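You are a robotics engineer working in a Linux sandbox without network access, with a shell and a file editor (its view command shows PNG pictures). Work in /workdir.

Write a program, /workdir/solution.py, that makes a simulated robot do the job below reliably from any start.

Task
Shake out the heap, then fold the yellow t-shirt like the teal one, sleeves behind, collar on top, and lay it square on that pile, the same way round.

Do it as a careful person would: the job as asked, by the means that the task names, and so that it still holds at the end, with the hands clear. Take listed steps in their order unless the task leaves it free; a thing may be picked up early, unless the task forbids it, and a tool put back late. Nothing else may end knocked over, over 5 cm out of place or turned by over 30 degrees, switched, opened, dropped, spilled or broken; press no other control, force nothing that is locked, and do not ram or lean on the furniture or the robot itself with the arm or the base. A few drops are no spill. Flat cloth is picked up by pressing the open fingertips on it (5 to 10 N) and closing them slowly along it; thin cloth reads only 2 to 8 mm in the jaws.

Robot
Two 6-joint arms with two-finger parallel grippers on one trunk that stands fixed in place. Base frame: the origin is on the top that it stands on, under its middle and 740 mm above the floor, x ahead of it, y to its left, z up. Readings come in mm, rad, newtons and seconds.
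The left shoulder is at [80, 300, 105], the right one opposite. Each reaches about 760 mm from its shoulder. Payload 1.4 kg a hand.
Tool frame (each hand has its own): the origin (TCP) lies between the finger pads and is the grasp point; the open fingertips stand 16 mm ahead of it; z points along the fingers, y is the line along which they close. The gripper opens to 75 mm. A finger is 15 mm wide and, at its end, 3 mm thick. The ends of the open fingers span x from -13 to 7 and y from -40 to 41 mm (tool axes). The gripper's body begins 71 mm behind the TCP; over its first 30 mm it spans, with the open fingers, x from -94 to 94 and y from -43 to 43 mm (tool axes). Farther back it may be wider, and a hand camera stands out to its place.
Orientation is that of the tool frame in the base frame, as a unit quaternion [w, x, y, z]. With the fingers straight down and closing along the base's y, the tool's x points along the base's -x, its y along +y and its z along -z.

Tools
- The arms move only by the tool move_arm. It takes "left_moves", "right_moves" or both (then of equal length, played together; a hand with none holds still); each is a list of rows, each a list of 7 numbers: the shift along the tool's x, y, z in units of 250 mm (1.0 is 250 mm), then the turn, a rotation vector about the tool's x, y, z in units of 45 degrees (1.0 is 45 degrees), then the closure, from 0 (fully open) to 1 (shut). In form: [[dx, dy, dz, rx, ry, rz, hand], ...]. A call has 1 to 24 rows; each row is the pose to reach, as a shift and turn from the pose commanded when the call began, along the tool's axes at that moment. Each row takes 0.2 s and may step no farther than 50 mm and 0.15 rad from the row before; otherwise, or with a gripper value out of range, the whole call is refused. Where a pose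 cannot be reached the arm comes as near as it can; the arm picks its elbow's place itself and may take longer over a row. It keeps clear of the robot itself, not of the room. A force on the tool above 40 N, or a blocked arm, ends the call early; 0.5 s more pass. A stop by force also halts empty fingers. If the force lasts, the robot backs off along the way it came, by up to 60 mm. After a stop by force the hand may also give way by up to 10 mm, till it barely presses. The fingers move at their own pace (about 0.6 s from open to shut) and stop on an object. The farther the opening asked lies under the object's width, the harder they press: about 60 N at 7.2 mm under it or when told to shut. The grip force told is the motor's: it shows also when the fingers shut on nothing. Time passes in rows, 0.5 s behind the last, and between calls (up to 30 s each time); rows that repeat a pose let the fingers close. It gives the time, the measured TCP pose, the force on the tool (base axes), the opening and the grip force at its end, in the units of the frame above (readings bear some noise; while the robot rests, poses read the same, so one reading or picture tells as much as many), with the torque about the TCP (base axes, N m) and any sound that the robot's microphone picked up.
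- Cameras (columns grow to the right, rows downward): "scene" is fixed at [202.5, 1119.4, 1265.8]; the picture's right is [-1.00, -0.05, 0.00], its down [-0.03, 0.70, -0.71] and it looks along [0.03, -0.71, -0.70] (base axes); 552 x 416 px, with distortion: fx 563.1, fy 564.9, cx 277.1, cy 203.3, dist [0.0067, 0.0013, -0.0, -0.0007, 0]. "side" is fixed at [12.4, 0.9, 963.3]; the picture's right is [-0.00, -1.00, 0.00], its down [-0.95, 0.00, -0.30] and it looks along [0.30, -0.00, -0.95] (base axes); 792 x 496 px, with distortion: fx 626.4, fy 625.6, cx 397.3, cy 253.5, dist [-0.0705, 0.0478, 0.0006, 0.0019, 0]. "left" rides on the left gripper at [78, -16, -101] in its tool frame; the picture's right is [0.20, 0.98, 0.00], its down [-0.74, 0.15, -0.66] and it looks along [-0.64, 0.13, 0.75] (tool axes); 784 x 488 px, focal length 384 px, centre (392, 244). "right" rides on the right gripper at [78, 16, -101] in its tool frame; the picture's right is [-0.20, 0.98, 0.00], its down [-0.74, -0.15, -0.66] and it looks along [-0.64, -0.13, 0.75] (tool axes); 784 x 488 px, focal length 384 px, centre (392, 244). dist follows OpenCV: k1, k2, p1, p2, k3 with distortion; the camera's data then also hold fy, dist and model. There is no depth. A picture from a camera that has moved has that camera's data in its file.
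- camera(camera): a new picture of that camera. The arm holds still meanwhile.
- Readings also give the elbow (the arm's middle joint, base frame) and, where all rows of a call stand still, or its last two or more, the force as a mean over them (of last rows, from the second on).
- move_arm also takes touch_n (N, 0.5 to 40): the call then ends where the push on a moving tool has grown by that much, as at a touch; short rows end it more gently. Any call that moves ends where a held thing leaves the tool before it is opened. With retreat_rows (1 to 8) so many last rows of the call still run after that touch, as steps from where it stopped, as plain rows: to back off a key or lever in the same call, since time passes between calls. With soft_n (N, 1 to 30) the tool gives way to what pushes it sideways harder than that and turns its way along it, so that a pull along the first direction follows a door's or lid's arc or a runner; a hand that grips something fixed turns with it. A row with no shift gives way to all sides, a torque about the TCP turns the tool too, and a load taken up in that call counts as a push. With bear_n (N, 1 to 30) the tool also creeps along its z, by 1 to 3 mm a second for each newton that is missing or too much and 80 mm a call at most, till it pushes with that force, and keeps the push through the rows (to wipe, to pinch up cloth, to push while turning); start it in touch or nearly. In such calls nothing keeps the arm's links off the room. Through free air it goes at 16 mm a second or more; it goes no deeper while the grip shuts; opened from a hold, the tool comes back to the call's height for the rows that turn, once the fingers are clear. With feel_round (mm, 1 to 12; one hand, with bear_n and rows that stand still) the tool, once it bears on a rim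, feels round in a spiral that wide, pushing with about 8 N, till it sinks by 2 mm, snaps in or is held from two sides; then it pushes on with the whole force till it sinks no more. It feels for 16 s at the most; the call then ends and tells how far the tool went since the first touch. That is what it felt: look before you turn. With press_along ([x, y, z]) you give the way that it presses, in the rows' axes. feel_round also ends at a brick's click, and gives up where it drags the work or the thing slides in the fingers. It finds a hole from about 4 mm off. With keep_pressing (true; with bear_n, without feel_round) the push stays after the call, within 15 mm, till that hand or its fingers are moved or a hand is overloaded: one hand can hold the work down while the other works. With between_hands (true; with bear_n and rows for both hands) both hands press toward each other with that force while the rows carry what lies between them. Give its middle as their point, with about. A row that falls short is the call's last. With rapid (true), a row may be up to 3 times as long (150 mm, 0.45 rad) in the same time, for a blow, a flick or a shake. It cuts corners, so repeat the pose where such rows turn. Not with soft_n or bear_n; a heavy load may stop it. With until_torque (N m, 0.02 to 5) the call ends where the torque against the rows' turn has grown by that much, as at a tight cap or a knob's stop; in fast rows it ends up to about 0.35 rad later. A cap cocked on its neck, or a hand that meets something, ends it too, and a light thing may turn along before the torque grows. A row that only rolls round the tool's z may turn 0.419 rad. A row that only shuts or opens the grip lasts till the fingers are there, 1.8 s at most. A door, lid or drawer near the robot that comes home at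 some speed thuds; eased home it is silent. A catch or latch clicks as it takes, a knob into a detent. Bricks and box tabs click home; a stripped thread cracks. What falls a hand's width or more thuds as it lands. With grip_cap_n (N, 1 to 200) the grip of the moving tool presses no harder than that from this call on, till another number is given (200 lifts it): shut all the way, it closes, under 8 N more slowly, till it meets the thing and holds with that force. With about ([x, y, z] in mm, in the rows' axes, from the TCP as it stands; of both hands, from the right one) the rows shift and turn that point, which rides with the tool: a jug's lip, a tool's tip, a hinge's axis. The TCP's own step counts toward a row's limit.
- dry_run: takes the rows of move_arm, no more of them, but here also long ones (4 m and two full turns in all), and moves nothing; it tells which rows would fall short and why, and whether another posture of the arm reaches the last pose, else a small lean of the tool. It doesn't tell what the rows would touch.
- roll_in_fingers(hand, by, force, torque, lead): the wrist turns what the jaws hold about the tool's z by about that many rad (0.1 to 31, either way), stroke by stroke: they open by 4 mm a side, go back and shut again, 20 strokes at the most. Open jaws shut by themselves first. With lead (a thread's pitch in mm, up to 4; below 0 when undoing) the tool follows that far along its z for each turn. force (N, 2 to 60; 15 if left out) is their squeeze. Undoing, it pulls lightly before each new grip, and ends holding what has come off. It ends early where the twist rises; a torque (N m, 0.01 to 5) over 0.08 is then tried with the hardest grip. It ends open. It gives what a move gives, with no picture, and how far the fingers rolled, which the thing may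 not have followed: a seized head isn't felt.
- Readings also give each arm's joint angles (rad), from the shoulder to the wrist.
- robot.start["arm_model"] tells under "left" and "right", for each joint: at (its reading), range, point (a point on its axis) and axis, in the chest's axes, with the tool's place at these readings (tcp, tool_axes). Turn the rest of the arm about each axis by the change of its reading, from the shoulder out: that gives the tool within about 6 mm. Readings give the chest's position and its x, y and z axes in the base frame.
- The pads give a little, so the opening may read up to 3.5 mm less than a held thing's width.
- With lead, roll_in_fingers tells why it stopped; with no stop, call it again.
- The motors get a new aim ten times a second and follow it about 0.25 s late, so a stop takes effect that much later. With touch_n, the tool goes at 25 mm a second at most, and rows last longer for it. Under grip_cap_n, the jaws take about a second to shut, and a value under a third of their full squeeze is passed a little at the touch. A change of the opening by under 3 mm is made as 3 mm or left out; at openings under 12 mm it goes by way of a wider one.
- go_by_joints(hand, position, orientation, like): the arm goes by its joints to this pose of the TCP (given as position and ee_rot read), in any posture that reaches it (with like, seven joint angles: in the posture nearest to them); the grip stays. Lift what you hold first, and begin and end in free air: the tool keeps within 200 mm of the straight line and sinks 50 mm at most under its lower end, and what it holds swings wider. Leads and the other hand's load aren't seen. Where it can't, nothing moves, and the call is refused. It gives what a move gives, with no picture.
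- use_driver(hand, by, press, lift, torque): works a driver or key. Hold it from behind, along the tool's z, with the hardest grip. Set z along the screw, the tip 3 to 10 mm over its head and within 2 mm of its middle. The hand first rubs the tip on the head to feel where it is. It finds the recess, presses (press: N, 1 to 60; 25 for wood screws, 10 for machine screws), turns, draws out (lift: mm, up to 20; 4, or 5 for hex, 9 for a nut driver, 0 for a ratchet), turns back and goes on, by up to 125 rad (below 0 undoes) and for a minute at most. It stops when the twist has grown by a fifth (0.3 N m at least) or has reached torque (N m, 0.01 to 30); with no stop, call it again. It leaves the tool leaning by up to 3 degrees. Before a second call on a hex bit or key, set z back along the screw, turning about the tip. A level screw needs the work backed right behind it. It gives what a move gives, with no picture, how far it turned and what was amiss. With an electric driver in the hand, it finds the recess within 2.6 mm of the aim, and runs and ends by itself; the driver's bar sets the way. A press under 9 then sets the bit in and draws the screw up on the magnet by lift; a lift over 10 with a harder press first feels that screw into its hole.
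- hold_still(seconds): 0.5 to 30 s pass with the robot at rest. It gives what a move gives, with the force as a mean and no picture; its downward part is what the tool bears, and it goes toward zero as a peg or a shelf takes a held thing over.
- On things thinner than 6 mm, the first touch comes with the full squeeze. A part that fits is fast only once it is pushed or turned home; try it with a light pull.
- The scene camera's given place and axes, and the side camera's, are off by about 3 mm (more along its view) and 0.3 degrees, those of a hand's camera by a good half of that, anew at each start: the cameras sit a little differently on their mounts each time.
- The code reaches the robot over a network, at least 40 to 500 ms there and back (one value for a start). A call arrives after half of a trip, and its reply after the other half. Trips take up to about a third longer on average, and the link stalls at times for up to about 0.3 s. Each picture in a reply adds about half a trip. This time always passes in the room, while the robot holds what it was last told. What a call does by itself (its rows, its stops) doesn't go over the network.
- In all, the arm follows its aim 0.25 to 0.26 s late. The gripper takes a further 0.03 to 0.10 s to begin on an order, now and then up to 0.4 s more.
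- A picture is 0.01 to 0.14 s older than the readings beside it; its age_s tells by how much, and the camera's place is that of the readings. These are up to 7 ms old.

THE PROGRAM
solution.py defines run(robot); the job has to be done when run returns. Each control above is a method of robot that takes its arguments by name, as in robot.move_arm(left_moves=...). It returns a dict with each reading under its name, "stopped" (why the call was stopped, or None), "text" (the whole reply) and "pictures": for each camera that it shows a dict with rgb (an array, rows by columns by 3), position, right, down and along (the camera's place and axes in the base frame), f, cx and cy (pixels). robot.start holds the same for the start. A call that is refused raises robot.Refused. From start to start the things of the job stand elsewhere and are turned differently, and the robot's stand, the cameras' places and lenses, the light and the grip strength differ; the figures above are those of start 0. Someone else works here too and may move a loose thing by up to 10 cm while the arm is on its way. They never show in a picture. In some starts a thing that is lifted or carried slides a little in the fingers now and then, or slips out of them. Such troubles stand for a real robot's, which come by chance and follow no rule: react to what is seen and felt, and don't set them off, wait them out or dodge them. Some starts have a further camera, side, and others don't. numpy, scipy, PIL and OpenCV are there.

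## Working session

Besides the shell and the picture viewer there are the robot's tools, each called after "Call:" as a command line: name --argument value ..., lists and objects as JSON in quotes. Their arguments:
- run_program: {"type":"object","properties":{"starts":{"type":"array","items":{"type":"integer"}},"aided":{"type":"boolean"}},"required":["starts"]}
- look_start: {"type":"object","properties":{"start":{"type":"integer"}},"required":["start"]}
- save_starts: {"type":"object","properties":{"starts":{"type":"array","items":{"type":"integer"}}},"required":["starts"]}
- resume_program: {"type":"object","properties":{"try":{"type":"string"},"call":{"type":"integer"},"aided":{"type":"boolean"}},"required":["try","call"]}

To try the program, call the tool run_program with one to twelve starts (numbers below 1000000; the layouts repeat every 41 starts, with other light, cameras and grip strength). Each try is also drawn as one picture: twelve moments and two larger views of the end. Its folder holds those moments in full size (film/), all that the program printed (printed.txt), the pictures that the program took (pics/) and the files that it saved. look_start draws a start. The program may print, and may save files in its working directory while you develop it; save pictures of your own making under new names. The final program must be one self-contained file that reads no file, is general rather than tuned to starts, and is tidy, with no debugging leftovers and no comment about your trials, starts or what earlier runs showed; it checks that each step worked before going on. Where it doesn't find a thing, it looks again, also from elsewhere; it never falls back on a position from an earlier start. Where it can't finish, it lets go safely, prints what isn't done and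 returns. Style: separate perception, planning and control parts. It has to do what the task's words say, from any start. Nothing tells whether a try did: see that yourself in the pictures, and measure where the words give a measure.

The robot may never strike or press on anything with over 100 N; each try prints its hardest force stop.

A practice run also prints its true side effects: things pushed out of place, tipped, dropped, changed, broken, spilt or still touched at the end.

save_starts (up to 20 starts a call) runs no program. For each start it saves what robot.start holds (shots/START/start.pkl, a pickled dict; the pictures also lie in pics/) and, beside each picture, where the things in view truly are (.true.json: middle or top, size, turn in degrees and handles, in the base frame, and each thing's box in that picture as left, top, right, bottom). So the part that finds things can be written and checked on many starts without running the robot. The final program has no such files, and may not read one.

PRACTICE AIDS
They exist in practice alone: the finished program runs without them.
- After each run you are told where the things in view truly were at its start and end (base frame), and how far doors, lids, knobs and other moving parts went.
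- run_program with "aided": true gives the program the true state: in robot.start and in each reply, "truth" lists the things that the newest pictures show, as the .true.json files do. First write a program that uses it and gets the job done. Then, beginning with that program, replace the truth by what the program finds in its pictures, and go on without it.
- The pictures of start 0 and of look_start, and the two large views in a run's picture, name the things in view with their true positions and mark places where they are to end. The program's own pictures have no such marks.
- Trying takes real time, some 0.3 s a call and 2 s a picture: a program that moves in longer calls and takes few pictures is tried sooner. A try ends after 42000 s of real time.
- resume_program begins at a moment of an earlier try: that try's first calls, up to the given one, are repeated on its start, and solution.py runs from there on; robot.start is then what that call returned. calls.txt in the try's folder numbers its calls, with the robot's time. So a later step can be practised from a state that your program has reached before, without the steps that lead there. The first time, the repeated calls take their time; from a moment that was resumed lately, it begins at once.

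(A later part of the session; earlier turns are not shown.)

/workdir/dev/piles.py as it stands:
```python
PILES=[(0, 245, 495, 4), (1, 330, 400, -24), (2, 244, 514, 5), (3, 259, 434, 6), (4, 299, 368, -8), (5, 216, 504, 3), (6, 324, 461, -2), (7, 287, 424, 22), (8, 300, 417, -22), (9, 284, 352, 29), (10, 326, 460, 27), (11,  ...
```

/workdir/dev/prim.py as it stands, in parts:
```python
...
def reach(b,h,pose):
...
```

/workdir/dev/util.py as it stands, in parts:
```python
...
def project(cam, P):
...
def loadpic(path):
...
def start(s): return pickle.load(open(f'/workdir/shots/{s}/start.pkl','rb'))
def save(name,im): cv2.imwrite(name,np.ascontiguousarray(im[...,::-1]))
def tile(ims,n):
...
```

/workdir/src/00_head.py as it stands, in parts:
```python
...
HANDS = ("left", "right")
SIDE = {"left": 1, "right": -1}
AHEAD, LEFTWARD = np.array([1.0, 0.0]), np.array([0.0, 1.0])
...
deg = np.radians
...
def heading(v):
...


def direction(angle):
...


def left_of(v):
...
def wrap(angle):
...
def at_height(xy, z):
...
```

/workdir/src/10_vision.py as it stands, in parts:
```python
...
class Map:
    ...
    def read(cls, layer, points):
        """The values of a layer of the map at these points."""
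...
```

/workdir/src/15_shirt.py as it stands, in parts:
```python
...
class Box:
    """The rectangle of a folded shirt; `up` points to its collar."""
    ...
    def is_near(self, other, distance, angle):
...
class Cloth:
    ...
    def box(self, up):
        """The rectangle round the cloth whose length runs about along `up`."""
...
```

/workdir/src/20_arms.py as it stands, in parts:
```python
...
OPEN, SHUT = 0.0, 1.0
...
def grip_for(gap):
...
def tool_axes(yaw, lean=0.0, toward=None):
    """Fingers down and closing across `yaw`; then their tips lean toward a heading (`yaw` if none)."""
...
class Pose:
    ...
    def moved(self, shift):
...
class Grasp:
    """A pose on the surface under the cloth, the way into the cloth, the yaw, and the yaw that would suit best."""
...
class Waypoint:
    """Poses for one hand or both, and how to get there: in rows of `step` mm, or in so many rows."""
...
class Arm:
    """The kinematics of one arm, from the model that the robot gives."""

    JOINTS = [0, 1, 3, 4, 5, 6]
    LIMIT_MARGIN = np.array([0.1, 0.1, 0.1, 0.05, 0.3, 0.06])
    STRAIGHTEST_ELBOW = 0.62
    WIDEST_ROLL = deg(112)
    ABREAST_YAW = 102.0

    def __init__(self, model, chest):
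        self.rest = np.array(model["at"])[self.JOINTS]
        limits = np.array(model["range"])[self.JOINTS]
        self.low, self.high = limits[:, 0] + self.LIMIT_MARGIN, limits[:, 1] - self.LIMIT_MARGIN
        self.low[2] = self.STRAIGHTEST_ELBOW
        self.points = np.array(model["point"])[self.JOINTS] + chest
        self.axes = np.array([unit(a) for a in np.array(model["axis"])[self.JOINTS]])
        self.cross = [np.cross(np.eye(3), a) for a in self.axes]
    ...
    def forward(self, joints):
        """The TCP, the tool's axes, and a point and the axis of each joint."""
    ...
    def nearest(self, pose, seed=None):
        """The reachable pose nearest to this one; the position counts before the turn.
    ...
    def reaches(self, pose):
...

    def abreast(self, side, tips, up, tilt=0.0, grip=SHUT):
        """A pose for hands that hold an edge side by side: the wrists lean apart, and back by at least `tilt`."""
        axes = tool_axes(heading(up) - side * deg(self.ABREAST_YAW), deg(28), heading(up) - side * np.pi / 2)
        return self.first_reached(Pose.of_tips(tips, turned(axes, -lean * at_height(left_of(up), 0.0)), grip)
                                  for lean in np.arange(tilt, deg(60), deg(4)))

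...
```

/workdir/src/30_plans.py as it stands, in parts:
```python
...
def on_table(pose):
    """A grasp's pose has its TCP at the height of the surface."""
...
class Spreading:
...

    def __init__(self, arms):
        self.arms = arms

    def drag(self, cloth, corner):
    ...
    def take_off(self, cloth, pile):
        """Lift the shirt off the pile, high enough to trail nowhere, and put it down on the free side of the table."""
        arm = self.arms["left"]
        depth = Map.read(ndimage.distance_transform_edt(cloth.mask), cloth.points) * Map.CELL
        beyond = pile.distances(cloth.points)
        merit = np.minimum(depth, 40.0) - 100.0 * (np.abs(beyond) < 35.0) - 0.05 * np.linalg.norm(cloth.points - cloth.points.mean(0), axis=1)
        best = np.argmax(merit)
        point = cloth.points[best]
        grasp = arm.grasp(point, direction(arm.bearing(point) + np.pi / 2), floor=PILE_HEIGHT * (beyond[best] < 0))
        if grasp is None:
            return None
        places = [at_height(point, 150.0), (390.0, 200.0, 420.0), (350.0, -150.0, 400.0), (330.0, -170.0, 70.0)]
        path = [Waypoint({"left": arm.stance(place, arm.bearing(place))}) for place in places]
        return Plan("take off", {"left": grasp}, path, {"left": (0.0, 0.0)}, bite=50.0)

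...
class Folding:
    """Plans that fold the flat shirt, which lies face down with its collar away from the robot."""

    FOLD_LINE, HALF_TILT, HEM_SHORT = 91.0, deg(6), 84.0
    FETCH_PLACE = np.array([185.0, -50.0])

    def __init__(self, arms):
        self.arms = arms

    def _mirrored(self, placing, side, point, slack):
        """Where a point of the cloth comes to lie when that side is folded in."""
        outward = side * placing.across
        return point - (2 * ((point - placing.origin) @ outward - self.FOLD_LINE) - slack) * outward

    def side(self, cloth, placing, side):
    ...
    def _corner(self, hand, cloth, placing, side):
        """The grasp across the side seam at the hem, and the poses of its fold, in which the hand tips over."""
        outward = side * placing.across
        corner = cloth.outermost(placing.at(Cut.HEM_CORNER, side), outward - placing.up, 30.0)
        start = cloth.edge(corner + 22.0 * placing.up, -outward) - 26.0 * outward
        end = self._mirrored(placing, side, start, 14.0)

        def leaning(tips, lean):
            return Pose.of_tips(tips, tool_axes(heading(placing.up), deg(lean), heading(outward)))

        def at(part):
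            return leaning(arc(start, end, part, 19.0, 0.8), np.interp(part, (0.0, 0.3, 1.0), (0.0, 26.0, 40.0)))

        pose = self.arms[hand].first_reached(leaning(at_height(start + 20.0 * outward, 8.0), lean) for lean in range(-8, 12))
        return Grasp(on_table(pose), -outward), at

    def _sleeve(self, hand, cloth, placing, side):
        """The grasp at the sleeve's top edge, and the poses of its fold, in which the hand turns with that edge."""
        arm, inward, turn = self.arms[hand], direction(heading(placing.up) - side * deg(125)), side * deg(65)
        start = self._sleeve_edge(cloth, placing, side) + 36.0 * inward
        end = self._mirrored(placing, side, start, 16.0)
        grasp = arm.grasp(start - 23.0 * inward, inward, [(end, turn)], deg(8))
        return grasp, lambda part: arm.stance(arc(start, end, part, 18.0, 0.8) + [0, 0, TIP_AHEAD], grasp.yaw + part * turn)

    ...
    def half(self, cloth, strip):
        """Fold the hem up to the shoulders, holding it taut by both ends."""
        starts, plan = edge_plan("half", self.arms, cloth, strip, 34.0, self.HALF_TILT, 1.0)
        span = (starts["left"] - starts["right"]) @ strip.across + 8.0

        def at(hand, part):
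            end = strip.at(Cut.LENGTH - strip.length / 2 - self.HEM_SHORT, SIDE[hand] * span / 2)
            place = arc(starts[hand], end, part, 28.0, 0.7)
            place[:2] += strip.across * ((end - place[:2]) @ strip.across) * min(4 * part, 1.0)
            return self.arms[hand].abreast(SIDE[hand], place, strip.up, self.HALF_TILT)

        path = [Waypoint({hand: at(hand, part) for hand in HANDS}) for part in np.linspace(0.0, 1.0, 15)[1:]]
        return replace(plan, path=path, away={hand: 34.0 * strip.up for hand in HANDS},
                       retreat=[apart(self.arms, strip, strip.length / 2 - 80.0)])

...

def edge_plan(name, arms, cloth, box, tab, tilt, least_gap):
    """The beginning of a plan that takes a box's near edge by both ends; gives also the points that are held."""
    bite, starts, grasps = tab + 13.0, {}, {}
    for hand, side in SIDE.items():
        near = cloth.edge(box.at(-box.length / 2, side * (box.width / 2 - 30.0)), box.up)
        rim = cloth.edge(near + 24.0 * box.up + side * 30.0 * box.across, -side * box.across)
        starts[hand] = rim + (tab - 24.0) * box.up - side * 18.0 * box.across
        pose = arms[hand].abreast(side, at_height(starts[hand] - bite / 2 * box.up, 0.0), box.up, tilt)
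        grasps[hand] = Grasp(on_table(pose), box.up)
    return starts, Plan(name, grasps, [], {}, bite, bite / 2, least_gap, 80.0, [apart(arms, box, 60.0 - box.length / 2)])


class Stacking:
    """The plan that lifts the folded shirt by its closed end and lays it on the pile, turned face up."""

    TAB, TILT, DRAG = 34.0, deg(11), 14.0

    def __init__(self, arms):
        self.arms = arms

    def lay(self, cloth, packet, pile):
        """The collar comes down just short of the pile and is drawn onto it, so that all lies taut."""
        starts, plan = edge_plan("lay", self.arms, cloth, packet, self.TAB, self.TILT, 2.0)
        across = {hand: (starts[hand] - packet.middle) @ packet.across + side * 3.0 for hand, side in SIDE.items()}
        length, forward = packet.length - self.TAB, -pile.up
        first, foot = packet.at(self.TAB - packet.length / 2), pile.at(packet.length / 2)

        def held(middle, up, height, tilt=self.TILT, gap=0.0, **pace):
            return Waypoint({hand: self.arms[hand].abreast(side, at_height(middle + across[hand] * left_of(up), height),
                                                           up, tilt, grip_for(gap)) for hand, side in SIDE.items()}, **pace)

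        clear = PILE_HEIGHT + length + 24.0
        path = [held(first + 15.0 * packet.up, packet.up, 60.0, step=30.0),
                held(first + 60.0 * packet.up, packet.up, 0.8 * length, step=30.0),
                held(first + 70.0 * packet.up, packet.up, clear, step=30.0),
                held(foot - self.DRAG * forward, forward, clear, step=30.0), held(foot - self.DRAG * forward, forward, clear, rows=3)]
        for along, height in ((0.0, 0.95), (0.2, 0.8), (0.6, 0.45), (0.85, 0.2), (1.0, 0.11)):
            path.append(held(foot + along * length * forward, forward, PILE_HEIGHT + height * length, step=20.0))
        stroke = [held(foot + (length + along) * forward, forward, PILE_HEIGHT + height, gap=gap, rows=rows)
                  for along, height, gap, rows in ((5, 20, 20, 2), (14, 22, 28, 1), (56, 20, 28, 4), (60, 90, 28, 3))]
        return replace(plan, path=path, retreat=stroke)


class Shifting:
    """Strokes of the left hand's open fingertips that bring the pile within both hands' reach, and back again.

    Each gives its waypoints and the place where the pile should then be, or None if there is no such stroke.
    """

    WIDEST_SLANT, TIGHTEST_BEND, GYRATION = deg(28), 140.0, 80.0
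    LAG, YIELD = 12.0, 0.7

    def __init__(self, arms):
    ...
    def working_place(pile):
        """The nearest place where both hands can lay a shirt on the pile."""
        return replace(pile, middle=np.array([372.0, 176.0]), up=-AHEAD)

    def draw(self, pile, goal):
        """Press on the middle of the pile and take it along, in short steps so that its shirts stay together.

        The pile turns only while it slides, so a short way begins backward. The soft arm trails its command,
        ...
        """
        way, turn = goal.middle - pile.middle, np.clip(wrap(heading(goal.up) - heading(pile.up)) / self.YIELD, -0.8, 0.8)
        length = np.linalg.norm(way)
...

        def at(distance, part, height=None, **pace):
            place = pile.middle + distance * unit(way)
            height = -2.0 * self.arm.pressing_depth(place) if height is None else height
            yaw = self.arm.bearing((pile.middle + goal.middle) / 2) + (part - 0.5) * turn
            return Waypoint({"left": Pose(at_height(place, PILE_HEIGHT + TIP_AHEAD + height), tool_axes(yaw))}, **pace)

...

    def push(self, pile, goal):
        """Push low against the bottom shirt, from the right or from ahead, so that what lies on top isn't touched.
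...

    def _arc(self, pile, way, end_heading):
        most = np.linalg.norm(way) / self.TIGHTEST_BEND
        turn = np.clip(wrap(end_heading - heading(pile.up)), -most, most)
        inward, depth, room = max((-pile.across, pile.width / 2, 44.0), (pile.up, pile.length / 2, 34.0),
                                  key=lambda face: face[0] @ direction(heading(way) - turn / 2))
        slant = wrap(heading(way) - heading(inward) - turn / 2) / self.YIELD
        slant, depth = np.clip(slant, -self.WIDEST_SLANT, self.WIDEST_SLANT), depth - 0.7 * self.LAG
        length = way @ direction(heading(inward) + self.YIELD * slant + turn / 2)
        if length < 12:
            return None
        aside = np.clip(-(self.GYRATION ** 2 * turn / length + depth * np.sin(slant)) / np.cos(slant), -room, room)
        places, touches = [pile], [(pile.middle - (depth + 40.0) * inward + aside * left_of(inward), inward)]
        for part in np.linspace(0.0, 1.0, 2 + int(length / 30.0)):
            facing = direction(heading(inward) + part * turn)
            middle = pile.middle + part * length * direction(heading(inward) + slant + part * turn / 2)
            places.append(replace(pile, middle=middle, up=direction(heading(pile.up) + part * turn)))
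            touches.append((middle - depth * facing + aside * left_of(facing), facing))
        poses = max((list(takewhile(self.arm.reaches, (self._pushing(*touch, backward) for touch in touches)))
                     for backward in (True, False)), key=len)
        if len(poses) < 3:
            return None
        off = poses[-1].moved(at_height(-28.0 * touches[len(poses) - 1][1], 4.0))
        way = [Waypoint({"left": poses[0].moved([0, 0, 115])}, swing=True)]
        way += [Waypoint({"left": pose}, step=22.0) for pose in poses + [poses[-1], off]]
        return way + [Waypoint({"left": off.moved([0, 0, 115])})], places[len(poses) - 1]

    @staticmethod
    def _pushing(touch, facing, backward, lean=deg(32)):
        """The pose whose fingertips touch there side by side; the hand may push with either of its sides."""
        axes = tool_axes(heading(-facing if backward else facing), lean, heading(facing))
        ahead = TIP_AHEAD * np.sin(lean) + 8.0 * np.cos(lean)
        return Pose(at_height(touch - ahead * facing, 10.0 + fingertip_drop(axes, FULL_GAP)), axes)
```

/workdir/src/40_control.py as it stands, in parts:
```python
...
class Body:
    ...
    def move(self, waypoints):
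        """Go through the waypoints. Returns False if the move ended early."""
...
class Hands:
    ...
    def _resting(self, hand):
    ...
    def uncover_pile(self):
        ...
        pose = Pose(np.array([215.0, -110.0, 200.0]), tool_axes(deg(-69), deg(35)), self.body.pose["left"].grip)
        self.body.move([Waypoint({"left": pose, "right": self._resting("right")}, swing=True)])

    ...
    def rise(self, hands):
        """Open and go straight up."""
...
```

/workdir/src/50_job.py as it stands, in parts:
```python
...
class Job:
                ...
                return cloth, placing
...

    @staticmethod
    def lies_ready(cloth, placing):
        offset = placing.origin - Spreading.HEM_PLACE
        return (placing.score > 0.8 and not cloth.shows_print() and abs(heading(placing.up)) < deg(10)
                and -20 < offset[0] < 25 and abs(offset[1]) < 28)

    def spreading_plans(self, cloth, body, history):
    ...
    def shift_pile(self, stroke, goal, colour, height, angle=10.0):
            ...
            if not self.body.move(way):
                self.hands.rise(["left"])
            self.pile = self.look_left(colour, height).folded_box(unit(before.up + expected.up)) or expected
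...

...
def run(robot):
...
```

```bash
cd /workdir && for s in runs/051_*; do echo == $s; grep "^V" $s/log.txt; done
```

```text
== runs/051_start113
V t0 d.4             20/4/9,15 (5,17)         18/4/6,9 (4,15)        20/2/6,13 (3,12)
V t0 d0              18/5/7,10 (5,18)         17/4/6,5 (4,14)         19/3/6,9 (3,14)
V t-3 d.4             7/5/5,11 (4,17)          9/4/5,7 (3,13)          9/2/4,9 (2,15)
V t0 bear3            11/5/5,6 (4,16)         14/4/7,5 (3,14)         13/3/6,7 (3,13)
V t0 bear6            13/5/5,7 (5,17)         16/4/6,7 (4,14)         14/3/5,8 (3,13)
V t3 bear2            19/6/5,3 (5,18)         21/4/6,4 (4,15)         25/4/6,4 (4,14)
V t0 bear3 f           7/5/2,2 (5,19)         22/4/7,4 (4,15)         17/3/5,4 (3,12)
V t-6 y114           16/4/7,11 (4,17)         19/3/7,7 (3,11)         18/2/6,9 (2,13)
V t-6 y114b           13/5/5,5 (4,16)         15/3/5,4 (3,14)         13/2/4,3 (2,14)
V plain              25/-0/5,7 (-0,8)         35/4/6,8 (4,7)         26/2/8,8 (3,9)
V bear4               24/0/6,5 (-1,9)         30/4/6,4 (4,8)         22/2/7,6 (3,10)
V half                23/0/6,5 (0,5)         28/4/7,5 (4,4)         20/3/7,4 (3,8)
== runs/051_start115
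V t0 d.4             21/3/8,12 (4,16)        23/3/8,10 (3,13)        20/2/7,11 (2,14)
V t0 d0              21/3/8,10 (4,16)         22/3/7,5 (3,15)         24/1/6,7 (2,15)
V t-3 d.4            13/3/6,10 (3,17)         12/3/5,6 (3,12)         12/1/5,9 (1,13)
V t0 bear3            11/4/6,5 (3,17)         18/3/7,5 (3,15)         18/2/4,5 (2,12)
V t0 bear6            16/3/7,8 (4,16)         19/3/8,9 (4,14)         18/2/5,7 (2,11)
V t3 bear2             7/5/3,4 (4,17)         18/4/5,4 (4,16)         17/3/5,2 (3,15)
V t0 bear3 f          22/4/6,5 (4,16)         22/3/6,5 (3,15)         22/2/5,4 (2,14)
V t-6 y114           22/3/7,11 (4,16)         23/2/7,7 (3,12)         20/1/6,8 (1,12)
V t-6 y114b           15/3/5,4 (3,14)         18/2/5,4 (3,14)         16/1/5,5 (1,12)
V plain               25/1/6,6 (1,8)         37/4/6,6 (3,7)         26/2/8,7 (2,9)
V bear4               22/1/4,6 (0,8)         30/3/6,4 (3,6)         21/2/8,5 (2,9)
V half                21/1/6,4 (1,5)         28/4/6,5 (3,6)         16/2/5,5 (3,6)
== runs/051_start124
V t0 d.4             17/2/8,12 (3,16)         21/2/7,8 (2,12)        17/2/6,10 (2,11)
V t0 d0               20/3/7,7 (2,14)         17/2/5,3 (2,11)         18/2/6,6 (2,13)
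V t-3 d.4            10/3/5,10 (2,15)          8/2/4,5 (1,12)          6/2/4,7 (1,13)
V t0 bear3            14/3/6,7 (3,15)         16/2/4,4 (2,12)         13/2/4,4 (2,14)
V t0 bear6           16/3/6,10 (2,15)         16/2/6,8 (2,12)         14/2/6,7 (1,14)
V t3 bear2            14/4/5,4 (3,16)         11/3/5,4 (2,15)         12/3/3,2 (2,14)
V t0 bear3 f          17/3/6,5 (3,15)         20/2/6,5 (2,13)         18/2/5,6 (2,13)
V t-6 y114           17/2/7,11 (2,15)         19/2/6,6 (2,13)         15/1/5,8 (1,10)
V t-6 y114b           13/3/4,3 (2,15)         14/2/4,4 (2,11)         12/2/5,4 (1,12)
V plain               25/0/5,8 (-0,9)         33/3/7,6 (3,8)         22/1/6,7 (1,10)
V bear4               20/0/6,6 (-0,7)         26/3/5,5 (3,8)         17/1/6,5 (1,9)
V half                20/1/6,5 (0,7)         26/3/5,4 (4,2)         13/1/5,2 (1,6)
```

```bash
cd /workdir && ls shots | head -50 | tr '\n' ' '; python3 - <<'EOF'
import json,glob
seen={}
for f in sorted(glob.glob('/workdir/shots/*/pics/000_scene.true.json'))[:41]:
    T=json.load(open(f))
    T=T if isinstance(T,list) else T.get('things',T)
    for t in T:
        if 'shirt' not in t['name']: seen.setdefault(t['name'],[]).append((f.split('/')[3],t.get('centre'),t.get('size')))
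for k,v in seen.items(): print(k,len(v),v[:4])
EOF
cat tmp/simpush.py | head -50; cat dev/e29.py
```

```text
0 1 10 1000 1001 1002 1003 11 12 123 123456 13 14 15 16 17 18 19 2 20 21 22 23 24 25 26 27 28 29 3 30 31 31337 32 33 34 35 36 37 38 39 4 40 41 42 424242 43 5 5004 5005 import sys,pickle; sys.path[:0]=['/workdir','/workdir/dev']
import os; os.chdir('/workdir/tmp')
from solution import *
from piles import PILES
st=pickle.load(open('/workdir/shots/0/start.pkl','rb')); chest=np.array(st['chest position'])
S=Shifting({h:Arm(st['arm_model'][h],chest) for h in HANDS}); o=[]
for n,x,y,h in PILES:
    home=Box(np.array([x,y],float),-direction(deg(h)),229,189); p=S.working_place(home); k=0
    while k<6 and not p.is_near(home,20,deg(18)):
        w=S.push(p,home)
        if w is None: break
        p=w[1]; k+=1
    o.append(f'{n}:{k} {np.linalg.norm(p.middle-home.middle):.0f}/{np.degrees(wrap(heading(p.up)-heading(home.up))):.0f}')
print(' | '.join(o))
def flat(x,y,a):
    p=Placing(np.array([x,y],float),rot(a)); return fake_cloth(p.at(Cut.WHOLE.points)),p
def boxed(x,y,a,L,W):
    b=Box(np.array([x,y],float)+L/2*direction(D(a)),direction(D(a)),L,W)
    return fake_cloth(np.array([b.at(i*L/2,j*W/2) for i,j in ((1,1),(1,-1),(-1,-1),(-1,1))])),b
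def pinchway(H,plan):
    p=H._pinch_way(plan,list(plan.grasps),0)
    return plan.approach+[Waypoint({h:g.pose.moved([0,0,plan.hover]) for h,g in plan.grasps.items()}),p[2],p[5],p[-1]]
def rel(plan):
    last=plan.path[-1].poses
    return [Waypoint({h:last[h].moved(at_height(np.asarray(plan.away[h]),z)) for h in last}) for z in (4,75) if plan.away]+plan.retreat
def lean(g): return round(np.degrees(np.arccos(min(1,-g.pose.axes[2,2]))))
def run(robot):
    robot=Spy(robot); J=Job(robot); b=J.body; H=J.hands
    H.park()
    for side in (1,-1):
        for x in (120,140,160):
            out=[]
            for y,a in ((-25,0),(0,0),(25,0),(0,7),(0,-7)):
                c,p=flat(x,y,a); P=J.folding.side(c,p,side)
                if P is None: out.append('None'); continue
                A,B=P; g=list(A.grasps.values())[0]
                out.append(f"{round(np.degrees(np.arcsin(g.pose.axes[1,2]))*-side)}:"+dry(b,pinchway(H,A)+A.path+pinchway(H,B)+B.path[1::2]+rel(B)))
            log('side',side,x,*out)
    c,s=boxed(140,0,0,415,186); exact(b,J.folding.half(c,s).approach)
    for yaw in (90,102):
      Arm.ABREAST_YAW=yaw
      for tilt in (0,6,11):
        Folding.HALF_TILT=D(tilt)
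        for x in (115,130,145):
            out=[]
            for y,a in ((-25,0),(0,0),(25,0),(0,7),(0,-7)):
                c,s=boxed(x,y,a,415,186); P=J.folding.half(c,s); out.append(dry(b,pinchway(H,P)+P.path[1::2]+rel(P)))
            log('half',yaw,tilt,x,*out)
      for px,py,ph in ((365,185,0),(350,200,0),(380,170,0),(365,185,10),(365,185,-10),(345,215,0)):
        out=[]
        for x,y,a in ((185,-50,0),(170,-65,8),(170,-65,-8),(200,-35,0)):
            c,s=boxed(x,y,a,232,190); P=J.stacking.lay(c,s,Box(np.array([px,py],float),-direction(D(ph)),229,189)); out.append(dry(b,pinchway(H,P)+P.path+rel(P)))
        log('lay',yaw,px,py,ph,*out)
```

View /workdir/runs/049_start118/pics/000_scene.png

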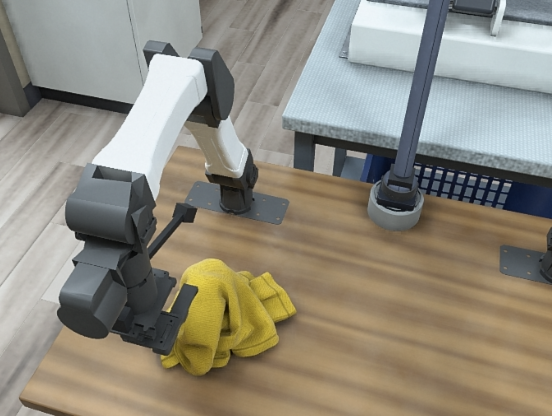

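```bash
cd /workdir && cat src/*.py > tmp/sol.py && cat > tmp/elb.py <<'EOF'
import sys,pickle; sys.path[:0]=['/workdir/tmp']
from sol import *
st=pickle.load(open('/workdir/shots/0/start.pkl','rb')); chest=np.array(st['chest position'])
A={h:Arm(st['arm_model'][h],chest) for h in HANDS}
def show(tag,h,p):
    j,q,s=A[h].nearest(p); pts=A[h].forward(j)[2]
    print(tag,h[0],np.round(p.position).astype(int),'lean',round(np.degrees(np.arccos(-p.axes[2,2]))),'elbow',np.round(pts[2]).astype(int),'wrist',np.round(pts[3]).astype(int),np.round(j,2))
for x,y,z in ((212,230,290),(235,260,270),(235,240,270),(250,260,270),(270,260,270),(270,260,230)):
    for t in (0,11):
        show(f't{t}','left',A['left'].abreast(1,np.array([x,y,z],float),AHEAD,deg(t)))
show('rest','left',Pose(np.array([190.0, 540.0, 230.0]), tool_axes(deg(62), deg(30))))
show('uncover','left',Pose(np.array([215.0, -110.0, 200.0]), tool_axes(deg(-69), deg(35))))
show('pile','left',Pose(np.array([190.0, 320.0, 140.0]), tool_axes(0)))
show('half','left',A['left'].abreast(1,np.array([140,90,0.]),AHEAD,0))
EOF
python3 tmp/elb.py; grep -h -o -E "(left|right) (forearm|upper arm|elbow|wrist|hand camera|camera)[a-z ]* (leant|touched|struck|hit)[^|]*" runs/04[3-9]*/log.txt | sort | uniq -c; grep -l "leant on" runs/0[34]*/log.txt
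```

```text
t0 l [204 238 301] lean 44 elbow [-85 385 290] wrist [ 54 304 485] [ 0.53 -0.79  1.72  1.45  1.43 -1.35]
t11 l [204 238 302] lean 44 elbow [-85 380 293] wrist [ 57 302 487] [ 0.5  -0.78  1.71  1.46  1.4  -1.37]
t0 l [226 268 281] lean 47 elbow [-110  276  286] wrist [ 68 301 463] [-0.14 -0.81  1.85  1.47  1.   -1.91]
t11 l [226 268 281] lean 47 elbow [-108  277  289] wrist [ 71 302 465] [-0.13 -0.8   1.84  1.49  1.   -1.9 ]
t0 l [228 248 282] lean 42 elbow [-91 327 304] wrist [ 88 295 479] [ 0.18 -0.72  1.76  1.47  1.18 -1.62]
t11 l [228 248 282] lean 41 elbow [-88 325 307] wrist [ 92 295 481] [ 0.17 -0.7   1.75  1.48  1.18 -1.62]
t0 l [242 268 281] lean 44 elbow [-92 286 305] wrist [ 95 303 473] [-0.1  -0.71  1.79  1.48  1.03 -1.87]
t11 l [242 268 282] lean 44 elbow [-89 287 307] wrist [ 98 303 475] [-0.09 -0.7   1.78  1.49  1.04 -1.86]
t0 l [263 268 282] lean 42 elbow [-67 291 324] wrist [129 305 483] [-0.07 -0.59  1.72  1.48  1.05 -1.85]
t11 l [263 268 282] lean 41 elbow [-66 293 325] wrist [130 304 484] [-0.06 -0.58  1.72  1.49  1.06 -1.83]
t0 l [264 268 243] lean 36 elbow [-56 293 331] wrist [160 306 460] [-0.06 -0.54  1.82  1.48  1.06 -1.84]
t11 l [264 268 243] lean 36 elbow [-54 294 332] wrist [162 305 462] [-0.05 -0.53  1.81  1.49  1.07 -1.83]
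rest l [190 540 230] lean 30 elbow [ 40 264 362] wrist [151 468 460] [-1.07 -0.23  1.64  1.21  1.58  0.01]
uncover l [ 215 -110  200] lean 35 elbow [ 93 213 359] wrist [179 -15 422] [1.21 0.28 1.28 0.97 1.57 0.  ]
pile l [190 320 140] lean 0 elbow [-15 291 351] wrist [234 320 380] [-0.11 -0.37  2.06  1.45  1.57 -0.11]
half l [140  98  14] lean 28 elbow [ 25 380 346] wrist [118 167 248] [ 1.16 -0.42  2.63  0.48  1.38 -0.58]
      1 left forearm leant on something, up to 16 N
runs/038_start18/log.txt
runs/038_start19/log.txt
runs/038_start23/log.txt
runs/038_start24/log.txt
runs/038_start28/log.txt
runs/049_start118/log.txt
```

```bash
cd /workdir && cat tmp/piles.py | cut -c1-1200; cat dev/e24.py; cat tmp/sh.sh; grep -h "leant" runs/038_start18/log.txt | cut -c1-260 | head -3
```

```text
def _do(job):
    job.fetch_pile(); log('FETCHED',_pb(job.pile),_pb(job.home))
    job.shift_pile(job.shifting.push,job.home,is_teal,job.TEAL_HEIGHT,18.0)
    log('BACK',_pb(job.pile),_pb(job.home)); job.hands.survey('left',[(280.,520.)]); log('TRUE',_teal(job)); raise GiveUp('shift test only')
Job.do=_do
Job.wind_up=lambda s: None
#!/bin/bash
for d in runs/$1_*; do echo "== ${d#runs/}: $(grep -m1 TRUE $d/log.txt | sed "s/[][',()]//g;s/\.0//g")"; grep -E "STROKE|TRUE|FETCHED|BACK|leant|reach|REFUSED|stopp|Error" $d/log.txt | tail -n +2 | sed "s/[][',]//g;s/\.0//g;s/STROKE //;s/goal.*//" | cut -c1-150 | tr '\n' ' ' | sed 's/\(draw\|push\|FETCHED\|BACK\)/\n  \1/g'; echo; done
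#19 t=46.2 real 2 move_arm n=24 | l [116, 267, 142] gap 74.7/0 F [5, -2, 2]  left hand out of reach, approached as far as the arm can: row 11 (row 11: the arm would meet the robot's body; short by 27.0 mm and 0.105 rad) the left upper arm leant on something, u
#20 t=47.7 real 1 move_arm n=3 | l [118, 266, 146] gap 44.7/0 F [3, -2, 3]  the left upper arm leant on something, up to 17 N
#21 t=49.1 real 1 move_arm n=3 | l [107, 276, 202] gap 44.7/0 F [0, 0, -3]  the left upper arm leant on something, up to 13 Ncat: tmp/piles.py: No such file or directory
```

```bash
cd /workdir && cat dev/piles.py | cut -c1-1500; for s in 0 5 9 14 20 33; do ls shots/$s/pics/000_scene.png; done | xargs python3 -c "
import sys,cv2,numpy as np
ims=[cv2.resize(cv2.imread(f),(552,416)) for f in sys.argv[1:]]
cv2.imwrite('/workdir/tmp/a.png',np.vstack([np.hstack(ims[:3]),np.hstack(ims[3:])]))"
```

```text
PILES=[(0, 245, 495, 4), (1, 330, 400, -24), (2, 244, 514, 5), (3, 259, 434, 6), (4, 299, 368, -8), (5, 216, 504, 3), (6, 324, 461, -2), (7, 287, 424, 22), (8, 300, 417, -22), (9, 284, 352, 29), (10, 326, 460, 27), (11, 283, 356, 18), (12, 285, 349, 19), (13, 322, 374, 31), (14, 189, 538, -14), (15, 267, 451, 12), (16, 340, 322, -20), (17, 213, 540, -20), (18, 220, 561, -11), (19, 216, 532, 22), (20, 245, 505, -20), (21, 287, 423, -19), (22, 337, 322, 27), (23, 244, 570, -20), (24, 284, 406, -25), (25, 260, 313, 7), (26, 335, 362, 11), (27, 333, 407, 26), (28, 349, 468, 15), (29, 224, 482, 13), (30, 324, 399, -17), (31, 351, 460, -1), (32, 277, 357, 6), (33, 205, 565, 3), (34, 230, 536, -17), (35, 215, 517, -13), (36, 297, 417, 22), (37, 203, 531, 14), (38, 344, 441, 19), (39, 287, 433, 10), (40, 229, 481, -8)]
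```

View /workdir/tmp/a.png

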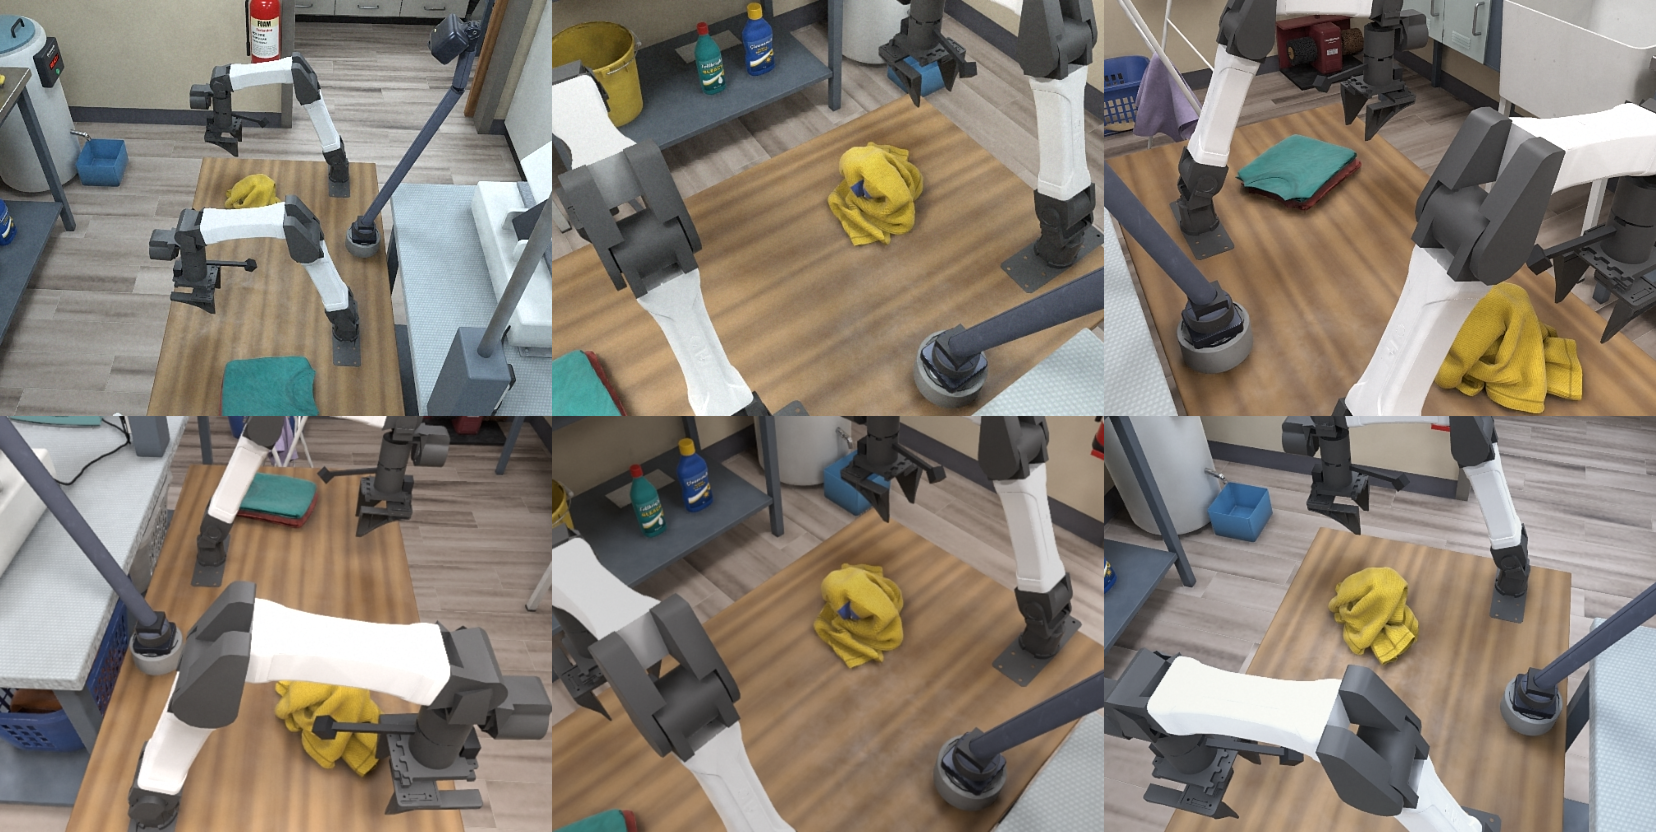

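```bash
cd /workdir && python3 - <<'EOF'
import sys; sys.path.insert(0,'/workdir/dev')
from util import *
sys.path.insert(0,'/workdir/tmp')
import sol
ims=[]
for s in (114,121,123):
    fs=sorted(glob.glob(f'runs/049_start{s}/pics/*_scene.png'))[1:]
    for f,c in zip(fs,((250,170,180),(380,170,70))):
        p=loadpic(f); p={k:(np.array(v) if isinstance(v,list) else v) for k,v in p.items()}
        px=sol.project(p,np.array([c],float))[0]; d=np.linalg.norm(np.array(c)-p['position']); r=int(190*p['f']/d)
        im=cv2.getRectSubPix(p['rgb'],(2*r,2*r),(float(px[0]),float(px[1]))); ims.append(cv2.resize(im,(400,400),interpolation=cv2.INTER_CUBIC))
save('/workdir/tmp/a.png',tile(ims[::2]+ims[1::2],3))
EOF
```

```text
(no output)
```

View /workdir/tmp/a.png

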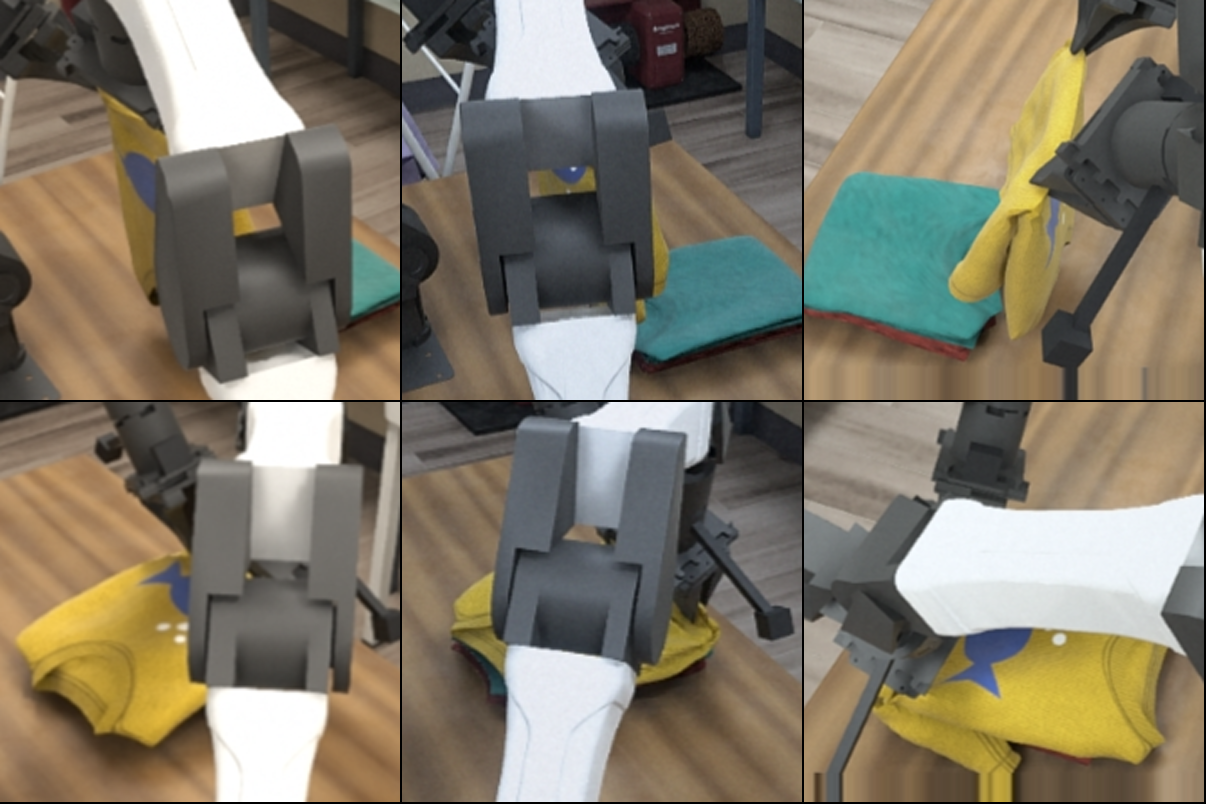

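```bash
cd /workdir && cp -r src old/src_049 && python3 - <<'EOF'
import re
p='src/30_plans.py'; s=open(p).read()
def rep(a,b,cnt=1):
    global s
    assert s.count(a)>=1,a
    s=s.replace(a,b)
rep('''    FOLD_LINE, HALF_TILT, HEM_SHORT = 91.0, deg(6), 84.0
''','''    SHOULDER_FOLD, HEM_FOLD, HEM_SHORT = 90.0, 80.0, 60.0
''')
rep('''    def _mirrored(self, placing, side, point, slack):
        """Where a point of the cloth comes to lie when that side is folded in."""
        outward = side * placing.across
        return point - (2 * ((point - placing.origin) @ outward - self.FOLD_LINE) - slack) * outward
''','''    @staticmethod
    def _mirrored(placing, side, point, fold_line, slack):
        """Where a point of the cloth comes to lie when that side is folded in."""
        outward = side * placing.across
        return point - (2 * ((point - placing.origin) @ outward - fold_line) - slack) * outward
''')
rep("self._mirrored(placing, side, start, 14.0)","self._mirrored(placing, side, start, self.HEM_FOLD, 14.0)")
rep("self._mirrored(placing, side, start, 16.0)","self._mirrored(placing, side, start, self.SHOULDER_FOLD, 16.0)")
rep('edge_plan("half", self.arms, cloth, strip, 34.0, self.HALF_TILT, 1.0)','edge_plan("half", self.arms, cloth, strip, 34.0, 1.0)')
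rep("abreast(SIDE[hand], place, strip.up, self.HALF_TILT)","abreast(SIDE[hand], place, strip.up)")
rep("def edge_plan(name, arms, cloth, box, tab, tilt, least_gap):","def edge_plan(name, arms, cloth, box, tab, least_gap):")
rep('''box.up, 0.0), box.up, tilt)
        grasps[hand] = Grasp(on_table(pose), box.up)''','''box.up, 0.0), box.up)
        grasps[hand] = Grasp(on_table(pose).moved([0, 0, Arm.ABREAST_SAG]), box.up)''')
rep('edge_plan("lay", self.arms, cloth, packet, self.TAB, self.TILT, 2.0)','edge_plan("lay", self.arms, cloth, packet, self.TAB, 2.0)')
rep("TAB, TILT, DRAG = 34.0, deg(11), 14.0","TAB, DRAG = 34.0, 12.0")
rep("def held(middle, up, height, tilt=self.TILT, gap=0.0, **pace):","def held(middle, up, height, gap=0.0, **pace):")
rep("up, tilt, grip_for(gap))","up, grip_for(gap))")
rep("np.array([372.0, 176.0])","np.array([392.0, 165.0])")
# shifting with either hand
rep('''    def __init__(self, arms):
        self.arm = arms["left"]
''','''    def __init__(self, arms):
        self.arms = arms
''')
rep('''        way, turn = goal.middle - pile.middle, np.clip(''','''        arm = self.arms["left"]
        way, turn = goal.middle - pile.middle, np.clip(''')
rep("self.arm.pressing_depth","arm.pressing_depth"); rep("self.arm.bearing","arm.bearing")
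i=s.index("    def _arc(self, pile, way, end_heading):"); j=s.index("    @staticmethod\n    def _pushing")
s=s[:i]+'''    def _arc(self, pile, way, end_heading):
        """A push on the face that suits the way best, of those that a hand can reach."""
        most = np.linalg.norm(way) / self.TIGHTEST_BEND
        turn = np.clip(wrap(end_heading - heading(pile.up)), -most, most)
        faces = (-pile.across, pile.width / 2, 44.0), (pile.up, pile.length / 2, 34.0)
        for face in sorted(faces, key=lambda face: -face[0] @ direction(heading(way) - turn / 2)):
            places, touches = self._course(pile, way, turn, *face)
            runs = [(hand, list(takewhile(self.arms[hand].reaches, (self._pushing(*touch, backward) for touch in touches))))
                    for hand, backward in product(HANDS, (True, False))]
            hand, poses = max(runs, key=lambda run: len(run[1]))
            if len(poses) >= 3:
                off = poses[-1].moved(at_height(-28.0 * touches[len(poses) - 1][1], 4.0))
                stroke = [Waypoint({hand: poses[0].moved([0, 0, 115])}, swing=True)]
                stroke += [Waypoint({hand: pose}, step=22.0) for pose in poses + [poses[-1], off]]
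                return stroke + [Waypoint({hand: off.moved([0, 0, 115])})], places[len(poses) - 1]
        return None

    def _course(self, pile, way, turn, inward, depth, room):
        """The pile's places during a push on one face, and for each where the fingertips touch and how they face."""
        slant = wrap(heading(way) - heading(inward) - turn / 2) / self.YIELD
        slant, depth = np.clip(slant, -self.WIDEST_SLANT, self.WIDEST_SLANT), depth - 0.7 * self.LAG
        length = way @ direction(heading(inward) + self.YIELD * slant + turn / 2)
        if length < 12:
            return [], []
        aside = np.clip(-(self.GYRATION ** 2 * turn / length + depth * np.sin(slant)) / np.cos(slant), -room, room)
        places, touches = [pile], [(pile.middle - (depth + 40.0) * inward + aside * left_of(inward), inward)]
        for part in np.linspace(0.0, 1.0, 2 + int(length / 30.0)):
            facing = direction(heading(inward) + part * turn)
            middle = pile.middle + part * length * direction(heading(inward) + slant + part * turn / 2)
            places.append(replace(pile, middle=middle, up=direction(heading(pile.up) + part * turn)))
            touches.append((middle - depth * facing + aside * left_of(facing), facing))
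        return places, touches

'''+s[j:]
rep("Strokes of the left hand's open fingertips that bring","Strokes of open fingertips that bring")
open(p,'w').write(s)

p='src/20_arms.py'; s=open(p).read()
rep("    ABREAST_YAW = 102.0\n","    ABREAST_YAW, ABREAST_SAG = deg(102), 6.0\n")
rep("def abreast(self, side, tips, up, tilt=0.0, grip=SHUT):","def abreast(self, side, tips, up, grip=SHUT):")
rep("the wrists lean apart, and back by at least `tilt`.","the wrists lean apart, and back as far as needed.")
rep("side * deg(self.ABREAST_YAW)","side * self.ABREAST_YAW")
rep("np.arange(tilt, deg(60), deg(4)))","deg(np.arange(0, 60, 3)))")
open(p,'w').write(s)

p='src/40_control.py'; s=open(p).read()
rep('''        self.body.move([Waypoint({"left": pose, "right": self._resting("right")}, swing=True)])''',
'''        self.body.move([Waypoint({"right": self._resting("right")}, swing=True), Waypoint({"left": pose}, swing=True)])''')
open(p,'w').write(s)
p='src/50_job.py'; s=open(p).read()
rep('''                self.hands.rise(["left"])''','''                self.hands.rise(list(way[0].poses))''')
open(p,'w').write(s)
EOF
cat src/*.py > tmp/sol.py; cat > tmp/simpush.py <<'EOF'
import sys,pickle; sys.path[:0]=['/workdir/tmp','/workdir/dev']
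from sol import *
from piles import PILES
st=pickle.load(open('/workdir/shots/0/start.pkl','rb')); chest=np.array(st['chest position'])
S=Shifting({h:Arm(st['arm_model'][h],chest) for h in HANDS}); o=[]
for n,x,y,h in PILES:
    home=Box(np.array([x,y],float),-direction(deg(h)),229,189); p=S.working_place(home); k=''
    while len(k)<9 and not p.is_near(home,20,deg(18)):
        w=S.push(p,home)
        if w is None: k+='-'; break
        p=w[1]; k+=list(w[0][0].poses)[0][0]
    o.append(f'{n}:{k} {np.linalg.norm(p.middle-home.middle):.0f}/{np.degrees(wrap(heading(p.up)-heading(home.up))):.0f}')
print(' | '.join(o))
EOF
python3 tmp/simpush.py
```

```text
0:rr- 307/6 | 1:rr- 189/33 | 2:rr- 325/5 | 3:rr- 252/4 | 4:r- 193/16 | 5:r- 358/3 | 6:r- 232/11 | 7:r- 232/-13 | 8:r- 238/29 | 9:r- 192/-23 | 10:rr- 206/-19 | 11:r- 196/-12 | 12:r- 189/-13 | 13:r- 172/-24 | 14:r- 401/21 | 15:r- 264/-2 | 16:r- 137/31 | 17:r- 392/26 | 18:r- 384/22 | 19:r- 359/-12 | 20:r- 340/27 | 21:r- 249/26 | 22:r- 139/-21 | 23:r- 383/30 | 24:r- 240/32 | 25:r- 170/5 | 26:r- 145/-3 | 27:rr- 154/-17 | 28:rr- 204/-9 | 29:rr- 311/-2 | 30:r- 196/26 | 31:rr- 202/6 | 32:r- 200/1 | 33:r- 394/8 | 34:rr- 357/27 | 35:r- 370/19 | 36:r- 221/-14 | 37:rr- 364/-4 | 38:rr- 178/-12 | 39:r- 240/-1 | 40:r- 326/16
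```

```bash
cd /workdir && cat > tmp/pmap.py <<'EOF'
import sys,pickle; sys.path[:0]=['/workdir/tmp','/workdir/dev']
from sol import *
st=pickle.load(open('/workdir/shots/0/start.pkl','rb')); chest=np.array(st['chest position'])
A={h:Arm(st['arm_model'][h],chest) for h in HANDS}
ys=range(260,-20,-20)
for lean in (32,22,45):
  print('lean',lean,'   y',ys[0],'..',ys[-1])
  for x in (440,400,360,320):
    row=[]
    for f in (90,110,130):
        row.append(''.join('.rlB'[sum(k*any(A[h].reaches(Shifting._pushing(np.array([x,y],float),direction(deg(f)),b,deg(lean))) for b in (0,1)) for k,h in ((2,'left'),(1,'right')))] for y in ys))
    print(x,*row)
EOF
python3 tmp/pmap.py
```

```text
lean 32    y 260 .. 0
440 lllll.rrrrrrrr ......rrrrrrrr .............r
400 llllBBrrrrrrrr ll..rrrrrrrrrr .........rrrrr
360 lllBBBBrrrrrrr llllrrrrrrrrrr ......rrrrrrrr
320 lBBBBBBBrrrrrr lllBBBrrrrrrrr lll.rrrrrrrrrr
lean 22    y 260 .. 0
440 lllllll..rrrrr lll....rrrrrrr ............rr
400 lllllllBBrrrrr lllllBrrrrrrrr ll.......rrrrr
360 lllllBBBBBrrrr llllllBBrrrrrr lllll.rrrrrrrr
320 llllBBBBBBBrrr lllllBBBBrrrrr llllBBBBrrrrrr
lean 45    y 260 .. 0
440 ll.rrrrrrrrrrr ....rrrrrrrrrr ..............
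400 lBBrrrrrrrrrrr ....rrrrrrrrrr .........rrrrr
360 BBBBrrrrrrrrrr ..rrrrrrrrrrrr ......rrrrrrrr
320 BBBBBrrrrrrrrr Brrrrrrrrrrrrr ...rrrrrrrrrrr
```

```bash
cd /workdir && cat > tmp/dbg.py <<'EOF'
import sys,pickle; sys.path[:0]=['/workdir/tmp','/workdir/dev']
from sol import *
st=pickle.load(open('/workdir/shots/0/start.pkl','rb')); chest=np.array(st['chest position'])
S=Shifting({h:Arm(st['arm_model'][h],chest) for h in HANDS})
c=S._course
def cc(*a):
    P,T=c(*a); print([(np.round(t).astype(int).tolist(),round(np.degrees(heading(f)))) for t,f in T]); return P,T
S._course=cc
home=Box(np.array([216,504.]),-direction(deg(3)),229,189); p=S.working_place(home)
for k in range(2):
    w=S.push(p,home)
    if w: p=w[1]; print(p)
EOF
python3 tmp/dbg.py
```

```text
[([436, 39], 90), ([436, 79], 90), ([435, 106], 96), ([431, 133], 102), ([424, 159], 108), ([414, 184], 114), ([402, 209], 120)]
Box(middle=array([382.1450363 , 186.88331991]), up=array([-0.99460429, -0.10374158]), length=229, width=189, overhang=0.0)
[([439, 66], 96), ([435, 106], 96), ([430, 139], 102), ([421, 171], 108), ([409, 202], 114), ([394, 232], 120)]
[([528, 194], -174), ([488, 190], -174), ([467, 212], -166), ([443, 230], -158), ([416, 244], -150)]
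```

```bash
cd /workdir && cat >> tmp/dbg.py <<'EOF'
for t,f in (([435,106],96),([431,133],102),([440,140],90),([440,140],110),([424,159],108),([430,139],102)):
    print(t,f,[(h[0],b,np.round(S.arms[h].nearest(S._pushing(np.array(t,float),direction(deg(f)),b))[2],3).tolist()) for h in HANDS for b in (0,1)])
EOF
python3 tmp/dbg.py | tail -6; python3 tmp/pmap.py | head -5 | cat -A | cut -c1-80
```

```text
[435, 106] 96 [('l', 0, [0.236, 0.298]), ('l', 1, [0.27, 0.212]), ('r', 0, [0.001, 0.001]), ('r', 1, [0.085, 0.112])]
[431, 133] 102 [('l', 0, [0.271, 0.34]), ('l', 1, [0.256, 0.199]), ('r', 0, [0.081, 0.028]), ('r', 1, [0.038, 0.051])]
[440, 140] 90 [('l', 0, [0.119, 0.148]), ('l', 1, [0.117, 0.093]), ('r', 0, [0.414, 0.001]), ('r', 1, [0.19, 0.264])]
[440, 140] 110 [('l', 0, [0.346, 0.434]), ('l', 1, [0.343, 0.265]), ('r', 0, [0.197, 0.123]), ('r', 1, [0.005, 0.003])]
[424, 159] 108 [('l', 0, [0.312, 0.383]), ('l', 1, [0.238, 0.183]), ('r', 0, [0.176, 0.11]), ('r', 1, [0.001, 0.001])]
[430, 139] 102 [('l', 0, [0.265, 0.33]), ('l', 1, [0.238, 0.185]), ('r', 0, [0.143, 0.04]), ('r', 1, [0.045, 0.061])]
lean 32    y 260 .. 0$
440 lllll.rrrrrrrr ......rrrrrrrr .............r$
400 llllBBrrrrrrrr ll..rrrrrrrrrr .........rrrrr$
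360 lllBBBBrrrrrrr llllrrrrrrrrrr ......rrrrrrrr$
320 lBBBBBBBrrrrrr lllBBBrrrrrrrr lll.rrrrrrrrrr$
```

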